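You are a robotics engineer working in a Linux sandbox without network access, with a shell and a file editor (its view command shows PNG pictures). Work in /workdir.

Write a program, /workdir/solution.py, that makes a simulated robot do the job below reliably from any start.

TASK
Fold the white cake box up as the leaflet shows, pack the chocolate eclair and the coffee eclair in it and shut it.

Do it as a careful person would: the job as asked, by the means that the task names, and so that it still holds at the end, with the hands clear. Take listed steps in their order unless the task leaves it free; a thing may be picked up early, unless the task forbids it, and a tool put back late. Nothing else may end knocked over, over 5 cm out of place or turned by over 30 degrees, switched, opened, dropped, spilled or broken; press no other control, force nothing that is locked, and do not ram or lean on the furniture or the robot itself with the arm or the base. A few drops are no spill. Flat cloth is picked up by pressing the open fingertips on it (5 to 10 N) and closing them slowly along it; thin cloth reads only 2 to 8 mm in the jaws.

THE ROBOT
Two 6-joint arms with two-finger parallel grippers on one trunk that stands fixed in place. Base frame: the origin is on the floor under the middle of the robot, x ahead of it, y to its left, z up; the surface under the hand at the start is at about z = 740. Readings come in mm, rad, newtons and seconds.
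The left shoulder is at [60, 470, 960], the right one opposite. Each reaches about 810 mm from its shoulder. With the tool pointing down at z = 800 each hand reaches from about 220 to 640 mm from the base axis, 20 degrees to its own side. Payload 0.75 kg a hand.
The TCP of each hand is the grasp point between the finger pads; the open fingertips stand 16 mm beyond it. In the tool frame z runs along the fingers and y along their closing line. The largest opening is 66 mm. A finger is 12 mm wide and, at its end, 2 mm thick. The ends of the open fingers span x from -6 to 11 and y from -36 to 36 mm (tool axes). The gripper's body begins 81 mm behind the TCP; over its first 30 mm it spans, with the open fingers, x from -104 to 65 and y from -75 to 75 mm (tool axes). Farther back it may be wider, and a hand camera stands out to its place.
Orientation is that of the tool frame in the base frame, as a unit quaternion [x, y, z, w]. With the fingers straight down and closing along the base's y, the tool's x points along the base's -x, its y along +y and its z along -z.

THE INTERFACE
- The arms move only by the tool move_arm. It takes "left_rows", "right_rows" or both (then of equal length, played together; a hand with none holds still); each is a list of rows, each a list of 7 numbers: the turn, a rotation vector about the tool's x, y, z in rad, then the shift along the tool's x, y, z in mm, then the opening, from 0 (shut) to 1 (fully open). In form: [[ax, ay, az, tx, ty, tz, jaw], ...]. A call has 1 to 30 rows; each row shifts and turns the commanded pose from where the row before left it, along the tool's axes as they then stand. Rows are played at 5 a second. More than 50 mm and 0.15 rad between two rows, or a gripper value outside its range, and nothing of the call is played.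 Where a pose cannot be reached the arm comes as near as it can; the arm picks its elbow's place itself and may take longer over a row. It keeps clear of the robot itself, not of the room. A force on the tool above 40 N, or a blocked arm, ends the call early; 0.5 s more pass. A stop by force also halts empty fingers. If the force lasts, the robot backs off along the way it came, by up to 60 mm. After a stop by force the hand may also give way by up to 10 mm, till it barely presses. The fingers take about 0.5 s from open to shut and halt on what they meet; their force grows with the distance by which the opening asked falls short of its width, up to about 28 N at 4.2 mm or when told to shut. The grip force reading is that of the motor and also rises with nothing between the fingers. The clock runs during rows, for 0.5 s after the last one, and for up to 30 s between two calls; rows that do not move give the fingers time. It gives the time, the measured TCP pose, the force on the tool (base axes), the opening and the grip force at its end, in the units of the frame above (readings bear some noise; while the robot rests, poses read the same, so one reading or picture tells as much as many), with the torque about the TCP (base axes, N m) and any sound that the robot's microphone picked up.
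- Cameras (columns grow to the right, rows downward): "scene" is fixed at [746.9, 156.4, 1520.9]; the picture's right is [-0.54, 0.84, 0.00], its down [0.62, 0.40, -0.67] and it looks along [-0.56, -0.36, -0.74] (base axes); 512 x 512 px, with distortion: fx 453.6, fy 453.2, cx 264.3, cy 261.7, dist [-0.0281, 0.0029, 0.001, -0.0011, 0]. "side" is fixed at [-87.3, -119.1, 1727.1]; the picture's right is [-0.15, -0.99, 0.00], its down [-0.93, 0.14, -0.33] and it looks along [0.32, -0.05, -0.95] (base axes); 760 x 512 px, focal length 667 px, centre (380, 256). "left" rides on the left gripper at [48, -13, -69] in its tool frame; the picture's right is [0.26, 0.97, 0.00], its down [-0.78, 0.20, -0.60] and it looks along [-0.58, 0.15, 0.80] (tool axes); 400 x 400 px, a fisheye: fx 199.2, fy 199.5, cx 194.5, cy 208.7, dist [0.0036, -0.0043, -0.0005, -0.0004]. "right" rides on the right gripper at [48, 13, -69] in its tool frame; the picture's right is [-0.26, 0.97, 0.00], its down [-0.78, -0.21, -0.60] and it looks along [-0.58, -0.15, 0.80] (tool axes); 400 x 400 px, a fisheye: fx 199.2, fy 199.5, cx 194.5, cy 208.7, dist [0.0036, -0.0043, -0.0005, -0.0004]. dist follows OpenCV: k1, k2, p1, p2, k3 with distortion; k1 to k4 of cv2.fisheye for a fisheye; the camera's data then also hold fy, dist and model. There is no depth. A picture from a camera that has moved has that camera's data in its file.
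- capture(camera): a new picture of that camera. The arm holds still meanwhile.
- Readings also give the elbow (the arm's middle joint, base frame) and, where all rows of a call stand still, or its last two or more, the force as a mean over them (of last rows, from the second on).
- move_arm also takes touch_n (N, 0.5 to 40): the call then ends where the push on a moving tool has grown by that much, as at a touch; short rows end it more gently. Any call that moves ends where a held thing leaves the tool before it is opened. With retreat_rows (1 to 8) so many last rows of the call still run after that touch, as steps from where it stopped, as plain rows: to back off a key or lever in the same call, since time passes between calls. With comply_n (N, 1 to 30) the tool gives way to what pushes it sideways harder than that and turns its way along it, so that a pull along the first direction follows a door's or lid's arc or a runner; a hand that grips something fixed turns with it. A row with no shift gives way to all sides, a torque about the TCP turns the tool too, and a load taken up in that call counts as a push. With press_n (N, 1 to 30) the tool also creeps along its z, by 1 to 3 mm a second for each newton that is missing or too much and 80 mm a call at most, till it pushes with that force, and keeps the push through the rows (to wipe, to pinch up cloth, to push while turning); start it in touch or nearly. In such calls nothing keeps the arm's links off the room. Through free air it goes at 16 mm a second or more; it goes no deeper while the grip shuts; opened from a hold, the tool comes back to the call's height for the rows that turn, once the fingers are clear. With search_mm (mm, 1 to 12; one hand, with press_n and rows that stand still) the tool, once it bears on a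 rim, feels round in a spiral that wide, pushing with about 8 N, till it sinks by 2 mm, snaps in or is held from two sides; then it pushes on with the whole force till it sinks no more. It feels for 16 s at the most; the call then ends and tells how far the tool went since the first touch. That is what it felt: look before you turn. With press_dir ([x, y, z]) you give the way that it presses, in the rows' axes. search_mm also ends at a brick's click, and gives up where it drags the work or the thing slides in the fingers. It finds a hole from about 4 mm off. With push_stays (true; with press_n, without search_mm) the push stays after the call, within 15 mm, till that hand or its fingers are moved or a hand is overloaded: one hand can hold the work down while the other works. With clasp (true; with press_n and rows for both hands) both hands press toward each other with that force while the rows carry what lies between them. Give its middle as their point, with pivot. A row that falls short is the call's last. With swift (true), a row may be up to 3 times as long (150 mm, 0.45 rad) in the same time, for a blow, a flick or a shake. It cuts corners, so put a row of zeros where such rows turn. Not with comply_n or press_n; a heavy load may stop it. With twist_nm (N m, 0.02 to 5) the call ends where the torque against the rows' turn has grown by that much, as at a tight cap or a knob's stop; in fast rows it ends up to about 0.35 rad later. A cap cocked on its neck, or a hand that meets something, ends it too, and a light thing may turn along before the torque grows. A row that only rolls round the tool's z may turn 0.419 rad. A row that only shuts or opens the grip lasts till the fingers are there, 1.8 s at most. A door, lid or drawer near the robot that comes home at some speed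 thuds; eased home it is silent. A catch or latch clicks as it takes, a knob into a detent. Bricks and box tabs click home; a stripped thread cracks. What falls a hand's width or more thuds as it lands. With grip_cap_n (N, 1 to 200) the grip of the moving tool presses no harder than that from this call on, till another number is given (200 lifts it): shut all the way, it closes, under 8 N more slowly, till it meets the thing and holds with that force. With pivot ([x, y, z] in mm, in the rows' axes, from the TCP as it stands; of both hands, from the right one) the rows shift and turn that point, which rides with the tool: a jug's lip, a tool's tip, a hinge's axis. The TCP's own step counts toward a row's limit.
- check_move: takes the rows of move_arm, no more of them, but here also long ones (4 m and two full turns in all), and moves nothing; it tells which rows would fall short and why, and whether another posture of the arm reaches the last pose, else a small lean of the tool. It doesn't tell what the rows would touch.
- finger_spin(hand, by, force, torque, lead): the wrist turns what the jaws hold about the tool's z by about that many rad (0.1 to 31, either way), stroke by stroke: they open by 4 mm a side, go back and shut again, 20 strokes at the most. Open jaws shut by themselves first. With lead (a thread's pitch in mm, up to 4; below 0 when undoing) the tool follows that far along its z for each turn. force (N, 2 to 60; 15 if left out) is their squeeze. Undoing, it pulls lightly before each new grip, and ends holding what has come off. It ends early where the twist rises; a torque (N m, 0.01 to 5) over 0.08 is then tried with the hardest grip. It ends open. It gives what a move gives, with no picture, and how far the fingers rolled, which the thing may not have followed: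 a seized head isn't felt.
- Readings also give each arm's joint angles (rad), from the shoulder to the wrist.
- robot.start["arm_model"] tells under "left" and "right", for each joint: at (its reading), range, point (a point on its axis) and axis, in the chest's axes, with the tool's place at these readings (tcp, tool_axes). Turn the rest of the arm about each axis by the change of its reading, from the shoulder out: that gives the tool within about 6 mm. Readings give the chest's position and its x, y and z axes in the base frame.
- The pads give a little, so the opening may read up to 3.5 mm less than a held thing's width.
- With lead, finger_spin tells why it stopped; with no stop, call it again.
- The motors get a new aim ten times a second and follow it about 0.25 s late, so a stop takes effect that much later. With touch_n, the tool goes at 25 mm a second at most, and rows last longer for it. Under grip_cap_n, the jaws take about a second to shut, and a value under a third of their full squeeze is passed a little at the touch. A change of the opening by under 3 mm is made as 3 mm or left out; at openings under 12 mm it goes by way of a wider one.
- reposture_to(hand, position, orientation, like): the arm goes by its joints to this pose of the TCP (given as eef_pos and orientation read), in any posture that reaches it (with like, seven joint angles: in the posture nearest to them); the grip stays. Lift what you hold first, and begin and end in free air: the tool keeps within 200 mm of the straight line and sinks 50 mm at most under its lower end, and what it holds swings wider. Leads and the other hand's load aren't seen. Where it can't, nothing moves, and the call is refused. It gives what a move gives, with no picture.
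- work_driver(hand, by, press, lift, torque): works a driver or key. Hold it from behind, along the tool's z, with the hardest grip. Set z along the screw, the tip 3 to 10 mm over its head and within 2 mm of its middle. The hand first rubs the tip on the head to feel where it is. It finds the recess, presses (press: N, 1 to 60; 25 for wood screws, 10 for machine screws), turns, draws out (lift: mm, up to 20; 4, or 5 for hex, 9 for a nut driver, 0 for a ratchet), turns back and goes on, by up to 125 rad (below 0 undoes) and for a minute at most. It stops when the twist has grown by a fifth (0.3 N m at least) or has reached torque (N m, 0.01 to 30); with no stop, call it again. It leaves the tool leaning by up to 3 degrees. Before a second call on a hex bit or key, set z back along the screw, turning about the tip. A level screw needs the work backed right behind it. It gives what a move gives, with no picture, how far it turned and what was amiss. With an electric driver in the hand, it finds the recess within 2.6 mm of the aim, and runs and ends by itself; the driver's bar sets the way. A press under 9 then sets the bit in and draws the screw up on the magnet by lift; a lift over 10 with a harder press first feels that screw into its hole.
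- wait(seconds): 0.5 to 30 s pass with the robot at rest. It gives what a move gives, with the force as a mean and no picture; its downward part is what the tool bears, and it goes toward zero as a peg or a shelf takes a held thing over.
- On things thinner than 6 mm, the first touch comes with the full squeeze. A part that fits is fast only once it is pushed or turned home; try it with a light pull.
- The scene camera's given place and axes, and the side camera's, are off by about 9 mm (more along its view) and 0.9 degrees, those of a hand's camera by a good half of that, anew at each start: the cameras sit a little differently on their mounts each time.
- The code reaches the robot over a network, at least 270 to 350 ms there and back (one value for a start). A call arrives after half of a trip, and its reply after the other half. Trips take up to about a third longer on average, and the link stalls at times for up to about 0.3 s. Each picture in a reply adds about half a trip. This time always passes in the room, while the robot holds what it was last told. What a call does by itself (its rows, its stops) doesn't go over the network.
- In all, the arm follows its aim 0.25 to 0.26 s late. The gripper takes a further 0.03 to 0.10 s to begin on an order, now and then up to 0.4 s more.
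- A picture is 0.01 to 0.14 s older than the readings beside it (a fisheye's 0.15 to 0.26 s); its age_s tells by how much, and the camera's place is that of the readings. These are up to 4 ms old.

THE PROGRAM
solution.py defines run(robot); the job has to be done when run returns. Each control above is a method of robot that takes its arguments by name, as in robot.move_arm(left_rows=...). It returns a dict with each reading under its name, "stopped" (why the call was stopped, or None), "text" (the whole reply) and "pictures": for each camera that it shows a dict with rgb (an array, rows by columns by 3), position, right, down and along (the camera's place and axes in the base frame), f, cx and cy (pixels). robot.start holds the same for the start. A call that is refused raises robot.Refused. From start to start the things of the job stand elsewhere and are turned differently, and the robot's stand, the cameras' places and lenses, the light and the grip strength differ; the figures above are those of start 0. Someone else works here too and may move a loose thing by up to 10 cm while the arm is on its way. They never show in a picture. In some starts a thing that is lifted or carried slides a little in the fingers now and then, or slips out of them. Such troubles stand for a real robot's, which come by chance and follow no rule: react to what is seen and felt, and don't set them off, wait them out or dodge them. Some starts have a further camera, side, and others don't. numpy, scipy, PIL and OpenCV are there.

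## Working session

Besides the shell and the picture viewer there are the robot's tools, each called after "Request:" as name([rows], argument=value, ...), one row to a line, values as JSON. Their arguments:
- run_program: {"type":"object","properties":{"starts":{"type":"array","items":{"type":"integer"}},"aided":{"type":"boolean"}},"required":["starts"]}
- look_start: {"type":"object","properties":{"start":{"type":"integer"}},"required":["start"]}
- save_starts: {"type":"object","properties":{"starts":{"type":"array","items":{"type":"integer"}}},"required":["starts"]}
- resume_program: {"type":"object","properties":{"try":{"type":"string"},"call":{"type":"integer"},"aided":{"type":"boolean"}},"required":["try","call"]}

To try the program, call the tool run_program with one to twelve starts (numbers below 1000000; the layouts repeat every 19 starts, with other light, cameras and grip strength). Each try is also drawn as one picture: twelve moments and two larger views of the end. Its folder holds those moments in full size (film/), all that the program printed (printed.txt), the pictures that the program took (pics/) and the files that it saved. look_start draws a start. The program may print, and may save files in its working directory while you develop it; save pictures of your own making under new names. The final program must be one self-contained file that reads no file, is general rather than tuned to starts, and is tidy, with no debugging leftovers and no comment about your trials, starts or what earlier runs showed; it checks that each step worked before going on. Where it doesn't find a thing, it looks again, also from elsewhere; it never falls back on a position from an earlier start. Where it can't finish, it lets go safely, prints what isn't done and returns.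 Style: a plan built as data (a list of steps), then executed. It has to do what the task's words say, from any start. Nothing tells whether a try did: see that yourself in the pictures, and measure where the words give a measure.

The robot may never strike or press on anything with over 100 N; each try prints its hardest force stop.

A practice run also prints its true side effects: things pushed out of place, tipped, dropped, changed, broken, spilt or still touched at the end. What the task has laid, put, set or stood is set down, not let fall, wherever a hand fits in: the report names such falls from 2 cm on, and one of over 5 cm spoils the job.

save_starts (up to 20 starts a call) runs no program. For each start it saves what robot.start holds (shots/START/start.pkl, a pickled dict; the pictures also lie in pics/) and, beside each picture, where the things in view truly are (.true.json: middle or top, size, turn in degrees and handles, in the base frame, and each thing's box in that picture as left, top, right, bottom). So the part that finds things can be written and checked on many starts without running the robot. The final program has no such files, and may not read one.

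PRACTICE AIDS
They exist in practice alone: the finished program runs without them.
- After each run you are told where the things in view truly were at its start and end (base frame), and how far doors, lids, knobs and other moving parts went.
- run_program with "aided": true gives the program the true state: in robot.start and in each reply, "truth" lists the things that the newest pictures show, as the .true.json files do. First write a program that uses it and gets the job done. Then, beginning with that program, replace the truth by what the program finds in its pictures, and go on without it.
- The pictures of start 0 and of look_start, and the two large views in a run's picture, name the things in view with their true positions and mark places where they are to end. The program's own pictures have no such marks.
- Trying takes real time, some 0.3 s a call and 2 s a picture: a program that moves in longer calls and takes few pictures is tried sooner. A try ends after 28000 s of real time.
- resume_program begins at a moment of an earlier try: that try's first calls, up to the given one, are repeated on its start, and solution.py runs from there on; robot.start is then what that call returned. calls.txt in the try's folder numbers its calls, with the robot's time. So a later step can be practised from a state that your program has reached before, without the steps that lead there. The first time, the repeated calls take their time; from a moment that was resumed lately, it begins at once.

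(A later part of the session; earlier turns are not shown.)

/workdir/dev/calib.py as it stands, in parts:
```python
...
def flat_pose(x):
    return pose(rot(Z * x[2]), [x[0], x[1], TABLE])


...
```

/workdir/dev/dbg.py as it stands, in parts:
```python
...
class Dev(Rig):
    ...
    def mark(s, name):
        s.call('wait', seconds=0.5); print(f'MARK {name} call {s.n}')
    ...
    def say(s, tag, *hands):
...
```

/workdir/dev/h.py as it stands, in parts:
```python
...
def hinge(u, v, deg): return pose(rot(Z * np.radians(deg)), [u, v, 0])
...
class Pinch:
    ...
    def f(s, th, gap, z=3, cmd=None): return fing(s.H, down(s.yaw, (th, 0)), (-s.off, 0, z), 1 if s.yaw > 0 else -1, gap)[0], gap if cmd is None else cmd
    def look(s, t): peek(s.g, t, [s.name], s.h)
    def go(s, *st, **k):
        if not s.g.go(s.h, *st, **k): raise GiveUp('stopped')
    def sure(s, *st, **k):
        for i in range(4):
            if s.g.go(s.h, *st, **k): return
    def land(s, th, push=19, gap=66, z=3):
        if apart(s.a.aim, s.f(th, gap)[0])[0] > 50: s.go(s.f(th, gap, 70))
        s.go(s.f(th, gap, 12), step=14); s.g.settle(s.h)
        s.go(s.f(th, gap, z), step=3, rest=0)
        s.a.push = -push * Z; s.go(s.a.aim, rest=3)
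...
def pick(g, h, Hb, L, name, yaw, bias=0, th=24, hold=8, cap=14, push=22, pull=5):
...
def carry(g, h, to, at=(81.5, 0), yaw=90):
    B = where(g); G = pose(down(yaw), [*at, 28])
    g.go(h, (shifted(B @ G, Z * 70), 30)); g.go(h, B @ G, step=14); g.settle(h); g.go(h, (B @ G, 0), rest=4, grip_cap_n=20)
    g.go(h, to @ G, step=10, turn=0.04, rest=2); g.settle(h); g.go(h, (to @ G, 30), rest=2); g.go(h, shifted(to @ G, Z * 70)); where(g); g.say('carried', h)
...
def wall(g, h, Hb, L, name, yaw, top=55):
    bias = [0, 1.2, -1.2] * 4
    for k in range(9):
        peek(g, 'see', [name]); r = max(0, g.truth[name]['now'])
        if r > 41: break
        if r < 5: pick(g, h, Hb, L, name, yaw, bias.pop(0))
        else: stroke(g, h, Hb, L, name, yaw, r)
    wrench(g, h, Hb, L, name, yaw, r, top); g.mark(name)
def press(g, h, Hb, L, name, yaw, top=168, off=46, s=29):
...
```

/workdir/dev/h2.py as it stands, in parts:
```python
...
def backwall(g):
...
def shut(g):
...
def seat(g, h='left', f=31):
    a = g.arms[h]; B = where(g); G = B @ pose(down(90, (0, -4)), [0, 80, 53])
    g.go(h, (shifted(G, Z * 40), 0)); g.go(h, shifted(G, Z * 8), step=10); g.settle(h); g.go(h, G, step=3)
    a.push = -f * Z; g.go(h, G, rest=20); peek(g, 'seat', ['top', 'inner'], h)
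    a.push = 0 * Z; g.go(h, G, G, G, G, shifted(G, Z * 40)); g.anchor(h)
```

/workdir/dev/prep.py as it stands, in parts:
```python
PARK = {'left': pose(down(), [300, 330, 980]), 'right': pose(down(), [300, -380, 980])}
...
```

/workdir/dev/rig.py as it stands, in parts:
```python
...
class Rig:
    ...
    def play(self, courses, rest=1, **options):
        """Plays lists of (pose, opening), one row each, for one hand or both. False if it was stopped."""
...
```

```bash
cd /workdir/dev; cat calib.py dbg.py prep.py mk.py
```

```text
OUTLINE = [[(0, 188.5), (27, 188.5)], [(29, 192), (61, 192)], [(63, 188.5), (76.3, 188.5), (79, 142)],
           [(84.5, 142), (118, 142), (129, 122), (129, 83.3)], [(130.5, 83.3), (130.5, -83.3)],
           [(129, -83.3), (129, -119), (118, -139.5), (84.5, -139.5)],
           [(77, -142), (87, -146), (97, -156), (108, -171), (117, -187), (117, -277), (77, -292)],
           [(72, -299), (60, -339), (0, -339)], [(27, 77), (63, 77)], [(63, 82), (27, 82)]]


def outline_samples(step=4.0):
    """Points on the flat blank's rim, with the outward direction at each."""
    points, outward = [], []
    for line in OUTLINE:
        for a, b in zip(np.array(line, float), np.array(line[1:], float)):
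            length = np.linalg.norm(b - a)
            d = (b - a) / length
            count = max(1, int((length - 3) / step))
            for t in 1.5 + (np.arange(count) + 0.5) / count * (length - 3):
                for sign in (1, -1):
                    points.append([sign * (a + d * t)[0], (a + d * t)[1], BOARD])
                    outward.append([-sign * d[1], d[0], 0])
    return np.array(points), np.array(outward)


RIM, RIM_OUT = outline_samples()


def twist(x):
    return pose(rot(x[:3]), x[3:])


def untwist(T):
    return np.r_[rotvec(T[:3, :3]), T[:3, 3]]


def sample(image, pixels):
    return cv2.remap(image, pixels[..., 0].astype("f4"), pixels[..., 1].astype("f4"), cv2.INTER_LINEAR)


def edge_normals(picture, T, points, along, outward):
    """Pixels of edge points, and the picture's unit normals there, pointing outward."""
    px = project(picture, apply(T, points))
    t = project(picture, apply(T, points + along)) - px
    n = t[:, ::-1] * [1, -1] / np.maximum(np.linalg.norm(t, axis=1, keepdims=True), 1e-9)
    side = ((project(picture, apply(T, points + outward)) - px) * n).sum(1)
    return px, n * np.where(side < 0, -1, 1)[:, None]


def in_view(picture, T, points, px):
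    height, width = picture["rgb"].shape[:2]
    ok = (apply(T, points)[:, 2] > 10) & (px.min(1) > 3) & (px[:, 0] < width - 4) & (px[:, 1] < height - 4)
    if picture.get("model") == "fisheye":
        ok &= np.hypot(px[:, 0] - picture["cx"], px[:, 1] - picture["cy"]) < 205
    return ok


def best_step(strength, offsets):
    """Place and height of each row's peak, to a fraction of a sample."""
    k = np.clip(strength.argmax(1), 1, strength.shape[1] - 2)
    a, b, c = (strength[np.arange(len(k)), k + d] for d in (-1, 0, 1))
    shift = np.clip(0.5 * (a - c) / np.minimum(a - 2 * b + c, -1e-6), -1, 1)
    return offsets[k] + shift * (offsets[1] - offsets[0]), b


def solve(residuals, x, steps, rounds=4):
    """Gauss-Newton with difference quotients; returns the estimate and its information matrix."""
    for _ in range(rounds):
        r = residuals(x)
        J = np.column_stack([(residuals(x + np.eye(len(x))[i] * steps[i]) - r) / steps[i] for i in range(len(x))])
        H = J.T @ J
        x = x - np.linalg.solve(H + 1e-9 * np.eye(len(x)), J.T @ r)
    return x, H


POSE_STEPS = np.array([1e-4] * 3 + [1e-2] * 3)


def fit_blank(picture, T, reaches=(20, 12, 6, 3, 2), spread=(0.08, 20)):
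    """Refines T (box frame to camera frame) on the flat blank's rim.

    Returns T, the information on a twist in the camera's frame, and the number of rim points that fit."""
    rgb = cv2.GaussianBlur(picture["rgb"].astype("f4"), (0, 0), 0.7)
    blue, red = np.log(rgb[..., 2] + 10), np.ascontiguousarray(rgb[..., 0])
    x, sigma = np.zeros(6), np.repeat(spread, 3)
    for reach in reaches:
        now = twist(x) @ T
        px, n = edge_normals(picture, now, RIM, np.cross(Z, RIM_OUT), RIM_OUT)
        s = np.arange(-reach - 2, reach + 2.1, 0.5)
        grid = px[:, None] + n[:, None] * s[None, :, None]
        b, r = sample(blue, grid), sample(red, grid)
        white = (np.minimum(r[:, :-4], r[:, 4:]) > 45) & (b[:, :-4] > np.log(r[:, :-4] + 10) - 0.4)
        strength = np.minimum(b[:, :-4] - b[:, 4:], 0.8) * white * np.exp(-0.5 * (s[2:-2] / reach) ** 2)
        offset, height = best_step(strength, s[2:-2])
        found = (height > 0.1) & in_view(picture, now, RIM, px)
        target = px + n * offset[:, None]
        miss = lambda x: ((project(picture, apply(twist(x) @ T, RIM)) - target) * n).sum(1)
        for _ in range(4):
            weight = found / (1 + (miss(x) / max(0.6, reach / 4)) ** 2) / max(1.0, reach / 3)
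            x, H = solve(lambda x: np.r_[miss(x) * weight, x / sigma], x, POSE_STEPS, 1)
    return twist(x) @ T, H, int((found & (np.abs(miss(x)) < 1.2)).sum())


MOUNT = {"left": pose(rot(np.radians([-31.2, -23.98, 72.42])), [48, -12.7, -70]),
         "right": pose(rot(np.radians([-25.7, -33.38, 100.82])), [48, 12.7, -70])}
MOUNT_SPREAD = np.array([0.005, 0.005, 0.006, 3.5, 3.5, 7.0])
TIP = pose(p=[4.0, 0, 16])


def finger_edges(width):
    """Points on the fingers' silhouette near their tips (tool frame), with the edge's way and its outside."""
    rows = []
    for sign in (1, -1):
        flip, gap = np.array([1, sign, 1]), width / 2 + 0.2
        for t in np.linspace(0.2, 0.8, 5):
            rows.append(flip * np.array([[8.85 - 9.65 * t, gap, 16], [1, 0, 0], [0, -1, 0.3]]))
        for t in np.linspace(4, 44, 11):
            rows.append(flip * np.array([[-0.8 - 0.36 * t, gap + 0.1 * t, 16 - t], [-0.36, 0.1, -1], [-0.3, -1, 0]]))
        for t in np.linspace(3, 30, 10):
            rows.append(flip * np.array([[8.85 + 0.206 * t, gap + 2.15 + 0.417 * t, 16 - t],
                                         [0.206, 0.417, -1], [1, 0.3, 0.5]]))
    return np.moveaxis(np.array(rows), 1, 0)


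def fit_mount(hand, shots):
    """The camera's seat on the hand as the fingers' outline tells it: a twist and its information."""
    grey = [cv2.GaussianBlur(picture["rgb"].max(2).astype("f4"), (0, 0), 0.6) for picture, _ in shots]
    edges = [finger_edges(width) for _, width in shots]

    def look(x, reach):
        T, found = inv(MOUNT[hand] @ twist(x)), []
        for (picture, _), image, edge in zip(shots, grey, edges):
            px, n = edge_normals(picture, T, *edge)
            s = np.arange(-reach - 1.5, reach + 1.6, 0.25)
            v = sample(image, px[:, None] + n[:, None] * s[None, :, None])
            offset, height = best_step((v[:, 12:] - v[:, :-12]) * (v[:, :-12] < 100), s[6:-6])
            found.append((px + n * offset[:, None], n, height > 40))
        return found

    def miss(x, found):
        T = inv(MOUNT[hand] @ twist(x))
        return np.concatenate([((project(shot[0], apply(T, edge[0])) - target) * n).sum(1) * ok
                               for shot, edge, (target, n, ok) in zip(shots, edges, found)])

    x = np.zeros(6)
    for reach in (24, 14, 8, 4, 2, 2):
        found = look(x, reach)
        for _ in range(4):
            weight = 1 / (1 + (miss(x, found) / max(0.6, reach / 3)) ** 2) / max(1.0, reach / 3) / len(shots) ** 0.5
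            x, H = solve(lambda x: np.r_[miss(x, found) * weight * 1.5, x / MOUNT_SPREAD], x, POSE_STEPS, 1)
    return x, H


OFFSET_SPREAD = np.radians([1.2, 1.2, 1.5, 2.5, 2.5, 2.5])
JOINT_NOISE = np.radians([0.1, 0.12, 0.15, 0.2, 0.2, 0.25])


def root(H):
    values, vectors = np.linalg.eigh(H)
    return (vectors * np.sqrt(np.maximum(values, 0))).T


def flat_pose(x):
    return pose(rot(Z * x[2]), [x[0], x[1], TABLE])


def flat_coordinates(T):
    return np.array([T[0, 3], T[1, 3], np.arctan2(T[1, 0], T[0, 0])])


def calibrate(mounts, views, places):
    """Joint offsets and camera seats of both arms and the blank's places, from the views of the flat blank.

    mounts: hand -> (twist, information); views: (hand, joint angles, T, information, index of the place)."""
    hands = list(mounts)
    terms = []
    for hand, q, T, H, place in views:
        C = forward(hand, q) @ MOUNT[hand]
        G = np.column_stack([untwist(inv(forward(hand, q + e * 1e-4) @ MOUNT[hand]) @ C) / 1e-4 for e in np.eye(6)])
        covariance = np.linalg.inv(H) * 2 + (G * JOINT_NOISE ** 2) @ G.T
        terms.append((12 * hands.index(hand), hand, q, inv(T), root(np.linalg.inv(covariance)), place))
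    first = 12 * len(hands)
    start = np.concatenate([np.r_[np.zeros(6), mounts[h][0]] for h in hands] + [flat_coordinates(B) for B in places])
    seats = [root(mounts[h][1]) for h in hands]

    def residuals(x):
        out = [(x[first:] - start[first:]) / np.tile([15, 15, 0.05], len(places))]
        for i, seat in enumerate(seats):
            out += [x[12 * i:12 * i + 6] / OFFSET_SPREAD, seat @ (x - start)[12 * i + 6:12 * i + 12]]
        for i, hand, q, seen, weight, place in terms:
            C = forward(hand, q + x[i:i + 6]) @ MOUNT[hand] @ twist(x[i + 6:i + 12])
            r = weight @ untwist(inv(C) @ flat_pose(x[first + 3 * place:]) @ seen)
            out.append(r / (1 + r @ r / 25) ** 0.25)
        return np.concatenate(out)

    steps = np.concatenate([np.r_[[1e-4] * 6, POSE_STEPS]] * len(hands) + [[1e-2, 1e-2, 1e-4]] * len(places))
    x, _ = solve(residuals, start, steps, 5)
    arms = {h: (x[12 * i:12 * i + 6], MOUNT[h] @ twist(x[12 * i + 6:12 * i + 12])) for i, h in enumerate(hands)}
    return arms, [flat_pose(x[first + 3 * i:]) for i in range(len(places))]

import pickle, base64, copy
np.set_printoptions(suppress=True, precision=1, linewidth=220)
LOG = []
SHORT = {'left side':'far side','right side':'near side','left front ear':'far front ear','right front ear':'near front ear','left back ear':'far back ear','right back ear':'near back ear','left lid wing':'far wing','right lid wing':'near wing','front wall':'front','wall top':'top','inner wall':'inner','back wall':'back','lid flap':'flap','white cake box':'box'}
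class Dev(Rig):
    def __init__(s, robot):
        s.odd = None; s.said = {}; s.truth = {}; s.n = 0; s.tag = ''; s.mem = {}
        super().__init__(robot)
        if STATE:
            st = pickle.loads(base64.b64decode(STATE))
            for h in HANDS: s.arms[h].__dict__.update(st['arms'][h])
            s.truth = {**st['truth'], **s.truth}; s.n = st['n']; s.mem = st['mem']
    def note(s, r):
        for t in r.get('truth') or []:
            n = t['name'].replace('white cake box ', ''); s.truth[SHORT.get(n, n)] = dict(t, n=s.n)
        return super().note(r)
    def call(s, control, **kw):
        s.n += 1
        r = super().call(control, **kw)
        e = dict(kind='pic' if control == 'capture' else 'move', n=s.n, tag=s.tag, r={k: v for k, v in s.reading.items() if k not in ('pictures', 'truth', 'text')}, truth=dict(s.truth),
                 arms={h: copy.deepcopy(a.__dict__) for h, a in s.arms.items()}, mem=copy.deepcopy(s.mem))
        if control == 'capture': e.update(cam=kw['camera'], pic=r['pictures'][kw['camera']])
        else:
            e['text'] = r.get('text', '')
            odd = [l for l in e['text'].split('\n') if l.strip() and 'joints allow' not in l and not l.startswith(('time_s', 'left_', 'right_', 'chest', 'truth'))]
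            odd = [l for l in odd if not l.startswith(('stops so far', 'stopped in'))]
            if odd and odd != s.odd: print('   TEXT', ' / '.join(odd)[:300])
            if 'out of reach' in e['text']: LOG.append(e); raise GiveUp('short')
            s.odd = odd
        LOG.append(e)
        return r
    def pic(s, cam, tag=''):
        s.tag = tag; return s.look(cam)
    def mark(s, name):
        s.call('wait', seconds=0.5); print(f'MARK {name} call {s.n}')
    def tbox(s):
        b = s.truth['box']; return flat_pose([b['centre'][0], b['centre'][1], np.radians(b['yaw'] + 180)])
    def tang(s):
        return {n: t['now'] for n, t in s.truth.items() if 'now' in t}
    def say(s, tag, *hands):
        B = s.mem.get('B', s.tbox()); b = s.truth['box']; I = lambda v: ','.join(f'{x:.0f}' for x in v)
        out = f'[{s.n}] {tag}: '
        for h in hands:
            a = s.arms[h]; out += f"{h[0]} {I((inv(B) @ a.tip())[:3, 3])} e {I(B[:3,:3].T @ s.error(h))} w{a.width:.1f} g{s.reading[h + '_finger_force']:.0f} F {I(B[:3,:3].T @ s.reading[h + '_wrist_force'])} "
        new = {n: round(t['now']) for n, t in s.truth.items() if 'now' in t}
        print(out + '| ' + ' '.join(f"{n}={v}" for n, v in sorted(new.items()) if abs(v - s.said.get(n, 0)) > 0) + f" | {I(b['centre'])} {(b['yaw'] + 360) % 360 - 180:.0f}" + (f" t{b['tilt']}" if b['tilt'] else ''))
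        s.said = new

def run(robot):
    try:
        main(Dev(robot))
    except GiveUp as e:
        print('GIVEUP', e)
    finally:
        pickle.dump(LOG, open('log.pkl', 'wb'))

PARK = {'left': pose(down(), [300, 330, 980]), 'right': pose(down(), [300, -380, 980])}
def aimed(h, R, target, dist):
    C = inv(TIP) @ MOUNT[h]
    return pose(R, np.array(target) - R @ (C[:3, 3] + C[:3, 2] * dist))
VIEWS = {'right': [((60, -30), 0, (-25, 10), 250), ((0, 40), 50, (-10, 10), 230), ((0, -90), -40, (-15, 10), 230), ((0, 90), 90, (0, 25), 220), ((60, -90), 0, (10, 0), 200)],
         'left': [((0, 40), -90, (0, -5), 260), ((20, 70), -45, (-10, -20), 240), ((-20, 70), -125, (10, -10), 240), ((0, 60), -90, (15, -30), 230), ((30, 100), -10, (-10, -25), 220)]}
def prep(g, hands=HANDS):
    for h in HANDS: g.anchor(h)
    g.go_both([PARK['left']], [PARK['right']])
    B = g.tbox(); mounts = {}; views = []
    for h in ('right', 'left'):
        if h not in hands: continue
        shots = []
        for at, yaw, lean, dist in VIEWS[h]:
            T = aimed(h, down(yaw, lean), apply(B, [*at, 0]), dist); T[2, 3] = max(T[2, 3], TABLE + 80)
            for k in range(30):
                if g.arms[h].joints_for(shifted(T, unit((T[:3, 3] - SHOULDER[h]) * [1, 1, 0]) * 15)) is not None: break
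                T = shifted(T, -unit((T[:3, 3] - SHOULDER[h]) * [1, 1, 0]) * 10)
            else: print('skip', h, at); continue
            g.go(h, T, rest=3); shots.append((g.pic(h, 'cal'), g.arms[h].q))
        g.go(h, PARK[h])
        mounts[h] = fit_mount(h, [(p, SPAN) for p, q in shots])
        for p, q in shots:
            T, H, n = fit_blank(p, inv(forward(h, q) @ MOUNT[h] @ twist(mounts[h][0])) @ B)
            print(n, end=' ')
            if n > 90: views.append((h, q, T, H, 0))
            else: print('poor view', h, n)
    arms, places = calibrate(mounts, views, [B])
    for h in arms:
        a = g.arms[h]; a.offsets, a.mount = arms[h]; a.aim = a.tip(); print(h, np.degrees(a.offsets))
    g.mem['B'] = places[0]; g.mem['dB'] = places[0] @ inv(B)
    print('box', flat_coordinates(places[0]) - flat_coordinates(B))
    g.mark('prep')
# usage: mk.py exp.py [run call]
import sys,pickle,glob,base64,os
D='/workdir/dev/'
parts=[p for p in 'kin cam model calib rig see'.split() if os.path.exists(D+p+'.py')]
src=''.join(open(D+p+'.py').read() for p in parts)
state=''
if len(sys.argv)>2:
    a=sys.argv[2].split('.'); run=sorted(glob.glob(f'/workdir/runs/{int(a[0]):03d}_'+(f'start{a[1]}' if len(a)>1 else '*')))[0]
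    e=[l for l in pickle.load(open(run+'/log.pkl','rb')) if l['n']==int(sys.argv[3])][0]
    state=base64.b64encode(pickle.dumps({k:e[k] for k in('arms','truth','n','mem')})).decode(); print(run)
open('/workdir/solution.py','w').write(src+f'\nSTATE={state!r}\n'+open(D+'dbg.py').read()+''.join(open(D+f).read() for f in sys.argv[1].split(',')))
```

```bash
cd /workdir/dev; cat h.py h2.py
```

```text
def fing(B, R, p, sign, gap):
    """hand pose (and gap) that puts the inner face's tip of the finger on the tool's sign*y side at p (box frame)"""
    return (B @ pose(R, np.array(p, float) - R[:, 1] * sign * gap / 2), gap)
def hinge(u, v, deg): return pose(rot(Z * np.radians(deg)), [u, v, 0])
def peek(g, tag, names, *hands):
    for cam in ('side', 'scene', 'left', 'right'):
        g.pic(cam, tag)
        if all(n in g.truth and g.truth[n]['n'] == g.n for n in names): break
    if hands or tag != 'see': g.say(tag, *hands)
def where(g):
    g.truth['box']['n'] == g.n or g.pic('side', 'where'); g.mem['B'] = g.mem['dB'] @ g.tbox(); return g.mem['B']
def drag(g, h, to, at=(0, -40), yaw=0):
    a = g.arms[h]; B = where(g); G = pose(down(yaw), [*at, 3])
    g.go(h, (shifted(B @ G, Z * 80), 66)); g.go(h, B @ G, step=12, rest=0)
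    a.push = -10 * Z; g.go(h, a.aim, rest=2)
    g.go(h, to @ G, step=8, turn=0.03, rest=2)
    a.push = 0 * Z; g.go(h, shifted(a.aim, Z * 80)); where(g); g.say('dragged', h)
class Pinch:
    def __init__(s, g, h, Hb, name, yaw, off):
        s.g, s.h, s.H, s.name, s.yaw, s.off, s.a = g, h, where(g) @ Hb, name, yaw, off, g.arms[h]
    def f(s, th, gap, z=3, cmd=None): return fing(s.H, down(s.yaw, (th, 0)), (-s.off, 0, z), 1 if s.yaw > 0 else -1, gap)[0], gap if cmd is None else cmd
    def look(s, t): peek(s.g, t, [s.name], s.h)
    def go(s, *st, **k):
        if not s.g.go(s.h, *st, **k): raise GiveUp('stopped')
    def sure(s, *st, **k):
        for i in range(4):
            if s.g.go(s.h, *st, **k): return
    def land(s, th, push=19, gap=66, z=3):
        if apart(s.a.aim, s.f(th, gap)[0])[0] > 50: s.go(s.f(th, gap, 70))
        s.go(s.f(th, gap, 12), step=14); s.g.settle(s.h)
        s.go(s.f(th, gap, z), step=3, rest=0)
        s.a.push = -push * Z; s.go(s.a.aim, rest=3)
    def leave(s):
        s.a.push = 0 * Z; s.go(s.a.aim, rest=2); s.go(shifted(s.a.aim, Z * 70))

def pick(g, h, Hb, L, name, yaw, bias=0, th=24, hold=8, cap=14, push=22, pull=5):
    w = 65; off = w - L - 5
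    p = Pinch(g, h, Hb, name, yaw, off); f = p.f; t = -3.5 + bias
    p.land(t, push=4, gap=w, z=4.3); p.off = off + 8
    p.go(f(t, w, 4.3), step=4, rest=1); p.a.push = -push * Z; p.go(p.a.aim, rest=3); g.say('slid', h)
    rows = []; slide = w - L - 3
    for k, tilt in enumerate([t, t + 0.7, t + 1.4, t + 2.1, t + 3.2, *np.arange(2, th, 2.9), th]):
        done = slide * np.clip((k - 2) / 10, 0, 1); p.off = w - L - done + pull
        rows.append(f(tilt, w - done, cmd=w - done - min(7, 3.2 * (k + 1))))
    ok = g.play({h: rows}, rest=hold, grip_cap_n=cap); p.look(f'pick')
    p.a.push = 0 * Z; p.sure(p.a.aim, p.a.aim, p.a.aim, f(th, w - slide, 9, cmd=w - slide + 4), f(th - 6, 66, 14), f(0, 66, 25), rest=1)
def carry(g, h, to, at=(81.5, 0), yaw=90):
    B = where(g); G = pose(down(yaw), [*at, 28])
    g.go(h, (shifted(B @ G, Z * 70), 30)); g.go(h, B @ G, step=14); g.settle(h); g.go(h, (B @ G, 0), rest=4, grip_cap_n=20)
    g.go(h, to @ G, step=10, turn=0.04, rest=2); g.settle(h); g.go(h, (to @ G, 30), rest=2); g.go(h, shifted(to @ G, Z * 70)); where(g); g.say('carried', h)
def stroke(g, h, Hb, L, name, yaw, r):
    edge = L * np.cos(np.radians(r)) + 1.5 * np.sin(np.radians(r))
    off, th0, th, hold, cap, push = (6, -0.5, 26, 14, 10, 17) if r < 13 else (4, 0, 42, 28, 12, 14)
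    w = off + edge - 0.087 * L * np.sin(np.radians(r)); wide = min(66, w + 12)
    p = Pinch(g, h, Hb, name, yaw, off); f = p.f; p.land(th0, push=push, gap=wide)
    p.go(f(th0, w, cmd=w - 9), rest=5, grip_cap_n=cap); w0 = p.a.width
    p.off = 3
    w1 = w0 - 1.5 - (off - p.off)
    g.go(h, f(th, w1, cmd=w1 - 9), turn=0.05, rest=hold); p.look(f'r{r:.0f} w{w0:.0f}/{w:.0f}')
    p.a.push = 0 * Z; p.sure(p.a.aim, p.a.aim, f(th, wide, 5), f(0, wide, 25), rest=1)
def wrench(g, h, Hb, L, name, yaw, r, top=55):
    p = Pinch(g, h, Hb, name, yaw, 3); f = p.f; a = p.a; w = L * np.cos(np.radians(r)) + 14
    p.go(f(0, w, 60), f(0, w, 9), step=14)
    p.sure(f(0, 3, 11, cmd=0), step=1.5, rest=3, grip_cap_n=28); p.look(f'r{r:.0f} closed')
    rho = max(18, (inv(p.H) @ a.tip())[2, 3])
    W = lambda th, gap, rho=rho: (p.H @ pose(rot(-Y * np.radians(th)), [0, 0, 1.5]) @ pose(down(yaw), [0, 0, rho]), gap)
    a.push = -3 * Z; th = 0
    for k in range(3):
        if g.go(h, *[W(t, 0) for t in np.arange(th, top, 3.5)], W(top, 0), rest=2): break
        th = np.degrees(np.arccos(-a.tip()[2, 2]))
    g.call('wait', seconds=9); p.look('wrench')
    a.push = 0 * Z
    p.sure(*[W(th, 0) for th in np.linspace(top, 0, 9)]); p.sure(W(0, 30), W(0, 30, 80)); g.anchor(h); p.look('done')
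def wall(g, h, Hb, L, name, yaw, top=55):
    bias = [0, 1.2, -1.2] * 4
    for k in range(9):
        peek(g, 'see', [name]); r = max(0, g.truth[name]['now'])
        if r > 41: break
        if r < 5: pick(g, h, Hb, L, name, yaw, bias.pop(0))
        else: stroke(g, h, Hb, L, name, yaw, r)
    wrench(g, h, Hb, L, name, yaw, r, top); g.mark(name)
def press(g, h, Hb, L, name, yaw, top=168, off=46, s=29):
    p = Pinch(g, h, Hb, name, yaw, off)
    def at(phi, squeeze=2):
        t = np.radians(phi); x, z = off + s * np.cos(t) + 1.5 * np.sin(t), s * np.sin(t) - 1.5 * np.cos(t) - 1.5
        gap = np.hypot(x, z); return p.f(np.degrees(np.arctan2(z, x)), gap, cmd=gap - squeeze)
    p.land(15, push=15, gap=66); p.go(p.f(20, 62), rest=0, grip_cap_n=28)
    g.play({h: [at(t) for t in np.arange(80, top + 1, 4)]}, rest=3); g.call('wait', seconds=8); p.look('press')
    p.sure(*[at(t, 0) for t in np.arange(top, 100, -12)], rest=0)
    p.a.push = 0 * Z; p.sure(p.a.aim, p.a.aim, p.f(25, 66, 8), p.f(15, 66, 70), rest=1); g.anchor(h); p.look('pressed')
def hold(g, h, at, yaw, lean, push=19, gap=50):
    a = g.arms[h]; B = where(g); G = B @ pose(down(yaw, lean), [*at, 3])
    g.go(h, (shifted(G, Z * 110), gap)); g.go(h, shifted(G, Z * 10), step=18); g.go(h, G, step=4, rest=0)
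    a.push = -push * Z; g.go(h, a.aim, rest=3)
def unhold(g, h, park=True):
    a = g.arms[h]; a.push = 0 * Z
    for k in range(3):
        if g.go(h, a.aim, a.aim, a.aim, shifted(a.aim, Z * 110)): break
    if park: g.go(h, PARK[h]); g.anchor(h)
def ear(g, h, name, end, lean, rho=44, z=17, gap=14, probe=(), t0=0):
    su, sv = (1 if 'far' in name else -1), (1 if 'front' in name else -1); B = where(g); turn = su * sv
    def at(th, dz=0, back=0):
        t = np.radians(th); d = np.array([-su * np.sin(t), sv * np.cos(t), 0]); n = np.array([-su * np.cos(t), -sv * np.sin(t), 0])
        R = down(turn * (th - 90) + YAW0[h], lean); e = R[:, 1] * np.sign(R[:, 1] @ n)
        return B @ pose(R, np.array([su * 83.3, sv * 83.3, z + dz]) + rho * d - (1.5 + back) * n + e * gap / 2), gap
    g.go(h, at(t0, 70, gap / 2)); g.go(h, at(t0, 38, gap / 2), step=14); g.settle(h); g.go(h, at(t0, 0, gap / 2), step=10)
    for t1 in (*probe, end):
        g.play({h: [at(t) for t in np.arange(t0, t1 + 1, 3)]}); t0 = t1
        if t1 == end: g.call('wait', seconds=8)
        peek(g, f'{name} {t1}', [name], *HANDS)
    g.play({h: [at(t, 0, gap / 2 * min(1, (end - t) / 30)) for t in np.arange(end, end * 0.6, -6)]}); g.go(h, shifted(g.arms[h].aim, Z * 70), step=14); peek(g, 'rest', [name])
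YAW0 = {'left': 0, 'right': 0}
def follow(g, h, poses, chunk=7, gain=0.6, limit=0.03, **k):
    a = g.arms[h]
    for i in range(0, len(poses), chunk):
        if not g.play({h: poses[i:i + chunk]}, rest=1, **k): return False
        a.trim = np.clip(a.trim + gain * (a.joints_for(a.aim) - a.q), -limit, limit)
    return True
def lidpt(total, l, out=3.5):
    b = np.radians(min(total, 90.5)); t = np.radians(total)
    return np.array([0, -86.6 - 49 * np.cos(b) - l * np.cos(t) - out * np.sin(t), 1.5 + 49 * np.sin(b) + l * np.sin(t) - out * np.cos(t)])
def clamp(g, h='left', u=-81.5, v=45, lean=-40):
    a = g.arms[h]; B = where(g); G = B @ pose(down(90, (0, lean)), [u, v, 30])
    g.go(h, (shifted(G, Z * 80), 30)); g.go(h, shifted(G, Z * 30), step=14); g.settle(h); g.go(h, G, step=10); g.settle(h)
    g.go(h, (G, 0), rest=4, grip_cap_n=28); a.push = -4 * Z; g.go(h, G)
def unclamp(g, h='left'):
    a = g.arms[h]; a.push = 0 * Z; G = a.aim
    g.go(h, G, (G, 24), rest=2); g.go(h, G @ pose(p=[0, 0, -90]), step=14)
def lidframe(b, lam):
    return panel_poses({'back': b, 'lid': lam})['lid']
def lidpath(B, keys, yaw=0, gap=0, step=3.5):
    out = []
    P = lambda b, lam, l, t, o: B @ pose(down(yaw, (0, t)), apply(lidframe(b, lam), [0, -135.5 - l, -o]))
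    for k0, k1 in zip(keys, keys[1:]):
        k0, k1 = np.array(k0, float), np.array(k1, float); d, a = apart(P(*k0), P(*k1)); n = int(max(d / step, a / 0.05, 1))
        out += [(P(*(k0 + (k1 - k0) * t)), gap) for t in np.arange(1, n + 1) / n]
    return out
def backwall(g):
    hold(g, 'left', (0, -10), 90, (5, -33)); B = where(g); h = 'right'; N = ['back', 'lid']
    for u in (40, -40):
        E = lambda v, z: (B @ pose(down(0, (0, 25)), [u, v, z]), 0)
        g.go(h, E(-120, 90)); g.go(h, E(-120, 20), step=14); g.go(h, E(-66, 20), step=5, rest=20); g.go(h, E(-120, 20), step=8); g.go(h, E(-120, 90)); peek(g, 'ear', ['far back ear', 'near back ear'])
    f = g.truth['flap']['now']
    G = lambda t, gap, up=0: (B @ panel_poses({'back': 0.45 * t, 'lid': 0.55 * t, 'flap': f})['flap'] @ pose(rot(X * np.pi / 2) @ down(0), [0, -299.1 - 14 - up, 1.5]), gap)
    g.go(h, G(0, 30, 70)); g.go(h, G(0, 30), step=14); g.settle(h); g.go(h, G(0, 0), rest=3, grip_cap_n=20)
    g.play({h: [G(b, 0) for b in np.arange(0, 49, 2.5)]}, rest=30); peek(g, 'lifted', N + ['flap'], *HANDS)
    g.play({h: [G(b, 0) for b in np.arange(45, 20, -3)]}); g.go(h, G(20, 30), G(20, 30, 60)); peek(g, 'rest', N + ['flap']); g.mark('lifted')
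    P = lambda p, t: (B @ pose(down(0, (0, t)), p), 0)
    g.go(h, P([0, -340, 200], 20), P([0, -330, 12], 50)); g.go(h, P([0, -262, 12], 50), step=10, grip_cap_n=200)
    K = [(3, 7, 128, 50, 2), (25, 25, 115, 62, 2), (45, 28, 70, 62, 2), (70, 28, 40, 60, 2), (92, 32, 30, 55, 1)]
    for k in range(len(K) - 1):
        g.play({h: lidpath(B, K[k:k + 2])}, rest=2); peek(g, f'{K[k + 1]}', N, *HANDS)
    g.call('wait', seconds=8); g.mark('up')
    g.play({h: lidpath(B, [K[-1], (45, 15, 40, 58, 6)], step=6)}); g.go(h, shifted(g.arms[h].aim, [0, -90, 30])); peek(g, 'rest', N); unhold(g, 'left', False); g.mark('back wall')
def shut(g):
    B = where(g); h = 'right'; N = ['back', 'lid', 'flap']; lam = g.truth['lid']['now']; b = g.truth['back']['now']; rest = g.truth['flap']['now']
    G = B @ pose(down(90, (0, -35)), [0, 90, 43])
    g.go('left', (shifted(G, [0, 25, 60]), 56)); g.go('left', shifted(G, [0, 10, 0]), step=12); g.settle('left'); g.go('left', G, step=3)
    def path(K, **k): return [(T @ pose(p=[0, -32, 0]), 64) for T, _ in lidpath(B, K, **k)]
    K = [(b, lam, 50, 60, 18), (b + 3, lam, 50, 60, 2), (70, lam + 8, 40, 55, 2), (91, lam + 14, 36, 46, 1), (91, 56, 44, 38, 1), (91, 66, 50, 31, 1)]
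    g.go(h, path([K[0], K[0]])[0])
    for k in range(len(K) - 1):
        g.play({h: path(K[k:k + 2], step=2.5)}, rest=2)
        if k > 1: peek(g, f'{np.round(K[k + 1][:3])}', N, *HANDS)
    B = where(g); g.mark('half')
    def L(lam, f, d, back=0): return B @ pose(down(90, (0, -45)), apply(panel_poses({'back': 90, 'lid': lam, 'flap': f})['flap'], [0, -299.1 - d, -3]) + Y * back), 56
    g.go('left', shifted(G, [0, 30, 10]), L(66, rest, 26, 15), step=12); g.settle('left')
    g.play({'left': [L(66, f, 26) for f in np.arange(rest - 10, 111, 4)]}, rest=2); peek(g, 'tucked', N, *HANDS)
    for l0, l1 in ((66, 73), (73, 80)):
        R = path([(91, l0, 50 + (l0 - 66) * .4, 31 - (l0 - 66) * .5, 1), (91, l1, 50 + (l1 - 66) * .4, 31 - (l1 - 66) * .5, 1)], step=1)
        g.play({'left': [L(l, 108 - (l - 66) * .5, 26 - (l - 66) * .55) for l in np.linspace(l0, l1, len(R))], h: R}, rest=2); peek(g, f'in {l1}', N, *HANDS)
    g.go('left', shifted(g.arms['left'].aim, [0, 25, 10]), step=4); peek(g, 'let go', N, *HANDS)
    g.play({h: path([(91, 80, 55.6, 24, 1), (91, 90, 59, 16, -1)], step=1)}, rest=2); peek(g, 'down', N, *HANDS)
    P = B @ pose(down(90, (0, -30)), [0, 62, 54]); g.go('left', shifted(P, Z * 35)); g.go('left', P, step=4); g.arms['left'].push = -6 * Z; g.go('left', P, rest=4); peek(g, 'pressed', N, *HANDS)
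    g.mark('down'); g.call('wait', seconds=8); g.arms['left'].push = 0 * Z
    g.go_both([shifted(P, Z * 40)], [shifted(g.arms[h].aim, [0, -10, 40])], step=5); peek(g, 'off', N, *HANDS)
    g.go_both([shifted(P, [0, 60, 140])], [shifted(g.arms[h].aim, [0, -60, 100])]); g.call('wait', seconds=30); peek(g, 'end', ['x'])
def seat(g, h='left', f=31):
    a = g.arms[h]; B = where(g); G = B @ pose(down(90, (0, -4)), [0, 80, 53])
    g.go(h, (shifted(G, Z * 40), 0)); g.go(h, shifted(G, Z * 8), step=10); g.settle(h); g.go(h, G, step=3)
    a.push = -f * Z; g.go(h, G, rest=20); peek(g, 'seat', ['top', 'inner'], h)
    a.push = 0 * Z; g.go(h, G, G, G, G, shifted(G, Z * 40)); g.anchor(h)
```

```bash
cd /workdir/dev; cat e7.py e8.py e9.py e10.py; cat util.py mont.py tr.py; ls ../runs | tail -8; cat ../runs/055*/printed.txt | tail -30
```

```text
def main(g):
    h = 'right'
    wall(g, h, hinge(81.5, 0, 0), 49, 'far side', 90)
    drag(g, h, flat_pose([400, -200, 0]))
    wall(g, h, hinge(-81.5, 0, 180), 49, 'near side', -90)
def main(g):
    hold(g, 'right', (0, -30), 90, (0, 15)); g.mark('held')
    ear(g, 'left', 'far front ear', 132, (12, -32), gap=25, probe=(48, 90))
    g.mark('ffe')
    ear(g, 'left', 'near front ear', 132, (0, -30), gap=25, probe=(48, 90))
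    g.go('left', PARK['left']); unhold(g, 'right'); peek(g, 'end', ['x']); g.mark('front ears')
def main(g):
    B = where(g); h = 'left'; a = g.arms[h]; N = ['front', 'inner']
    r = g.arms['right']
    g.go(h, (B @ pose(down(0, (27, 0)), [-40, 115, 15]), 8), step=2, turn=0.02, rest=4); peek(g, 'upright', N, *HANDS); B = where(g)
    g.go('right', shifted(r.aim, [0, -20, 70]))
    P = lambda v, z: (B @ pose(down(-90, (-18, 20)), [60, v, z]), 0)
    g.go('right', P(50, 110)); g.go('right', P(80, 68), step=12); g.settle('right'); peek(g, 'above', N, *HANDS)
    print(apply(inv(B), apply(g.mem['dB'], g.truth['top']['centre'])))
    g.go('right', P(80, 55), step=2)
    for f in (8, 16, 24, 30):
        r.push = -f * Z; g.go('right', r.aim, rest=10); peek(g, f'{f}', N, *HANDS)
    g.pic('right'); g.pic('left'); g.pic('scene')
    r.push = 0 * Z; g.go('right', r.aim, r.aim, r.aim, P(70, 90)); peek(g, 'off', N, *HANDS)
    a.push = 0 * Z; g.go(h, (a.aim, 30), rest=10); peek(g, 'open', N, *HANDS)
def main(g):
    seat(g); g.go('left', PARK['left'])
    for Hb, name, yaw, x in [(hinge(77.2, -232, 0), 'far wing', 90, 380), (hinge(-77.2, -232, 180), 'near wing', -90, 400)]:
        carry(g, 'right', flat_pose([x, -160, 0])); wall(g, 'right', Hb, 40, name, yaw, 25); press(g, 'right', Hb, 40, name, yaw); g.mark('pressed ' + name)
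    carry(g, 'right', flat_pose([370, -150, 0])); wall(g, 'right', hinge(0, -299.1, -90), 40, 'flap', 90, 12)
    carry(g, 'right', flat_pose([355, -130, 0])); g.mark('lid ready')
    backwall(g); shut(g)
import pickle,glob,json,sys
exec(open('/workdir/dev/kin.py').read()); exec(open('/workdir/dev/cam.py').read())
np.set_printoptions(suppress=True,linewidth=200,precision=2)
def rundir(n):
    a=str(n).split('.'); return sorted(glob.glob(f'/workdir/runs/{int(a[0]):03d}_'+(f'start{a[1]}' if len(a)>1 else '*')))[0]
def load(n):
    run=rundir(n)
    return pickle.load(open(run+'/log.pkl','rb'))
def pics(n): return [l for l in load(n) if l['kind']=='pic']
def truth(s):
    things={}
    for f in glob.glob(f'/workdir/shots/{s}/pics/*.true.json'):
        for t in json.load(open(f))['things']: things[t['name'].replace('white cake box ','')]=t
    return things
def start(s): return pickle.load(open(f'/workdir/shots/{s}/start.pkl','rb'))
def boxpose(t):
    b=t['white cake box']; c=np.array(b['centre'],float); a=np.radians(b['yaw']+180)
    return pose(rot(Z*a),[c[0],c[1],740])
def rectify(p,T,u0,u1,v0,v1,s=2,z=3):
    # T: box -> camera ; image rows: u decreasing, cols: v decreasing
    U,V=np.meshgrid(np.arange(u1,u0,-1/s),np.arange(v1,v0,-1/s),indexing='ij')
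    px=project(p,apply(T,np.stack([U,V,U*0+z],-1))).astype('f4')
    return cv2.remap(p['rgb'][:,:,::-1].copy(),px[...,0],px[...,1],cv2.INTER_CUBIC)
exec(open('/workdir/dev/model.py').read()); exec(open('/workdir/dev/calib.py').read())
def draw(p,T,P,good=None,S=2):
    im=cv2.resize(p['rgb'][:,:,::-1],None,fx=S,fy=S,interpolation=cv2.INTER_CUBIC)
    for i,q in enumerate(project(p,apply(T,P))):
        cv2.circle(im,tuple(((q+.5)*S-.5).round().astype(int)),1,(0,200,0) if good is None or good[i] else (0,0,255),-1)
    return im
import sys,pickle,glob,cv2,numpy as np
# usage: mont.py run [sel] [cols] [size]
a=sys.argv[1].split('.'); run=sorted(glob.glob(f'/workdir/runs/{int(a[0]):03d}_'+(f'start{a[1]}' if len(a)>1 else '*')))[0]
L=[l for l in pickle.load(open(run+'/log.pkl','rb')) if l['kind']=='pic']
sel=sys.argv[2] if len(sys.argv)>2 else ':'
idx=list(range(len(L)))
idx=eval(f'idx[{sel}]') if ':' in sel else [int(i) for i in sel.split(',')]
cols=int(sys.argv[3]) if len(sys.argv)>3 else 4
S=int(sys.argv[4]) if len(sys.argv)>4 else 400
ims=[]
for i in idx:
    l=L[i]; im=l['pic']['rgb'][:,:,::-1].copy()
    if im.shape[1]>im.shape[0]:
        m=(im.shape[1]-im.shape[0])//2; im=im[:,m:m+im.shape[0]]
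    im=cv2.resize(im,(S,S),interpolation=cv2.INTER_CUBIC if S>im.shape[0] else cv2.INTER_AREA)
    cv2.putText(im,f"{i} {l['cam']} {l['tag']}",(3,14),0,0.45,(0,255,0),1); ims.append(im)
while len(ims)%cols: ims.append(ims[0]*0)
cv2.imwrite('/workdir/v/m.png',np.vstack([np.hstack(ims[i:i+cols]) for i in range(0,len(ims),cols)]))
print(len(L))
# usage: tr.py run n0 n1  -> per-call trace in box frame
exec(open('/workdir/dev/util.py').read())
for l in load(sys.argv[1]):
    if not int(sys.argv[2])<=l['n']<=int(sys.argv[3]): continue
    if l['kind']=='pic': print(l['n'],'pic',l['cam'],l['tag']); continue
    B=l['mem'].get('B',np.eye(4)); o=f"{l['n']} t{l['r']['time_s']:.0f} "
    for h,a in l['arms'].items():
        T=inv(B)@forward(h,a['q']+a['offsets'])@TIP; I=lambda v:','.join(f'{x:.0f}' for x in v)
        o+=f"{h[0]} {I(T[:3,3])} aim {I((inv(B)@a['aim'])[:3,3]) if a['aim'] is not None else ''} w{a['width']:.0f} F {I(B[:3,:3].T@np.array(l['r'][h+'_wrist_force']))} | "
    print(o,(l['r'].get('stopped') or '')[:60])
048_start2
049_start2
050_start2
051_start2
052_start2
053_start2
054_start2
055_start2
stopped: stopped in row 7 (left hand): the force on the tool passed its limit at 40 N (the readings
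[404] seat: l -1,80,52 e 0,0,0 w0.0 g0 F -8,16,-0 | far back ear=77 far front ear=90 far side=89 front=90 inner=96 near back ear=78 near front ear=90 near side=89 top=83 | 352,-151,742 6
[417] carried: r 82,-0,98 e 1,-0,-0 w30.2 g0 F -1,-0,-7 | far side=90 | 387,-170,742 0
[425] slid: r 80,-232,0 e -2,0,-2 w65.5 g1 F 2,-1,9 |  | 386,-169,742 -1
[427] pick: r 80,-234,9 e -9,-2,-3 w37.1 g0 F -6,-0,19 |  | 390,-168,742 -2
[436] slid: r 79,-233,-0 e -3,-1,-3 w66.1 g0 F 9,1,8 |  | 387,-165,742 -3
stopped: stopped in row 14 (right hand): the force on the tool passed its limit at 42 N (the readin
[438] pick: r 80,-236,12 e 0,0,0 w61.5 g0 F -3,-0,0 | far wing=10 near wing=1 | 391,-165,742 -3
[448] r10 w46/45: r 89,-234,9 e -4,-2,-3 w32.2 g0 F 3,1,3 | far wing=14 | 388,-163,742 -5
[458] r14 w39/42: r 88,-234,15 e -0,-2,0 w37.1 g10 F -2,-1,16 | far side=89 far wing=58 near back ear=77 | 386,-161,742 -7
   TEXT right hand out of reach, approached as far as the arm can: row 7 (row 7: the arm can't take that pose from this posture; short by 3.0 mm and 0.035 rad)
GIVEUP short
```

View /workdir/start0/pics/000_scene.png

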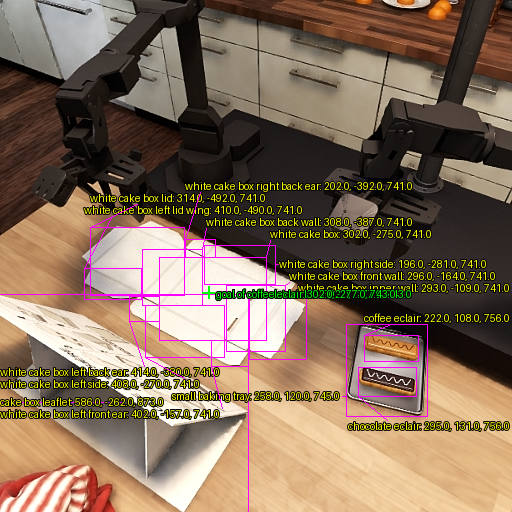

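```bash
cd /workdir/dev; python3 - <<'E'
s=open('h.py').read()
a=s.index('def pick('); b=s.index('def carry(')
s=s[:a]+'''def pick(g, h, Hb, L, name, yaw, bias=0, th=24, hold=8, cap=14, push=20, pull=5):
    w = 65; off = w - L - 6
    p = Pinch(g, h, Hb, name, yaw, off); f = p.f; t = -4.3 + bias
    p.land(t, push=4, gap=w, z=4.9); p.off = off + 13
    p.go(f(t, w, 4.9), step=4, rest=1); p.a.push = -push * Z; p.go(p.a.aim, rest=3); g.say('slid', h)
    rows = []; slide = w - L - 3; tilts = [*np.arange(t, 2, 0.7), *np.arange(2.5, th, 2.9), th]
    for k, tilt in enumerate(tilts):
        done = slide * np.clip((k - 3) / 14, 0, 1); p.off = w - L - done + pull
        rows.append(f(tilt, w - done, cmd=w - done - min(7, 3.2 * (k + 1))))
    ok = g.play({h: rows}, rest=hold, grip_cap_n=cap); p.look(f'pick')
    p.a.push = 0 * Z; p.sure(p.a.aim, p.a.aim, p.a.aim, f(th, w - slide, 9, cmd=w - slide + 4), f(th - 6, 66, 14), f(0, 66, 25), rest=1)
'''+s[b:]
open('h.py','w').write(s)
E
cat > e10.py <<'E'
def main(g):
    seat(g, f=28); g.go('left', PARK['left'])
    for Hb, name, yaw, x in [(hinge(77.2, -232, 0), 'far wing', 90, 380), (hinge(-77.2, -232, 180), 'near wing', -90, 400)]:
        carry(g, 'right', flat_pose([x, -70, 0])); wall(g, 'right', Hb, 40, name, yaw, 25); press(g, 'right', Hb, 40, name, yaw); g.mark('pressed ' + name)
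    carry(g, 'right', flat_pose([370, -100, 0])); wall(g, 'right', hinge(0, -299.1, -90), 40, 'flap', 90, 12)
    carry(g, 'right', flat_pose([355, -110, 0])); g.mark('lid ready')
    backwall(g); shut(g)
E
cd ..; python3 dev/mk.py prep.py,h.py,h2.py,e10.py 43 396
```

```text
/workdir/runs/043_start2
```

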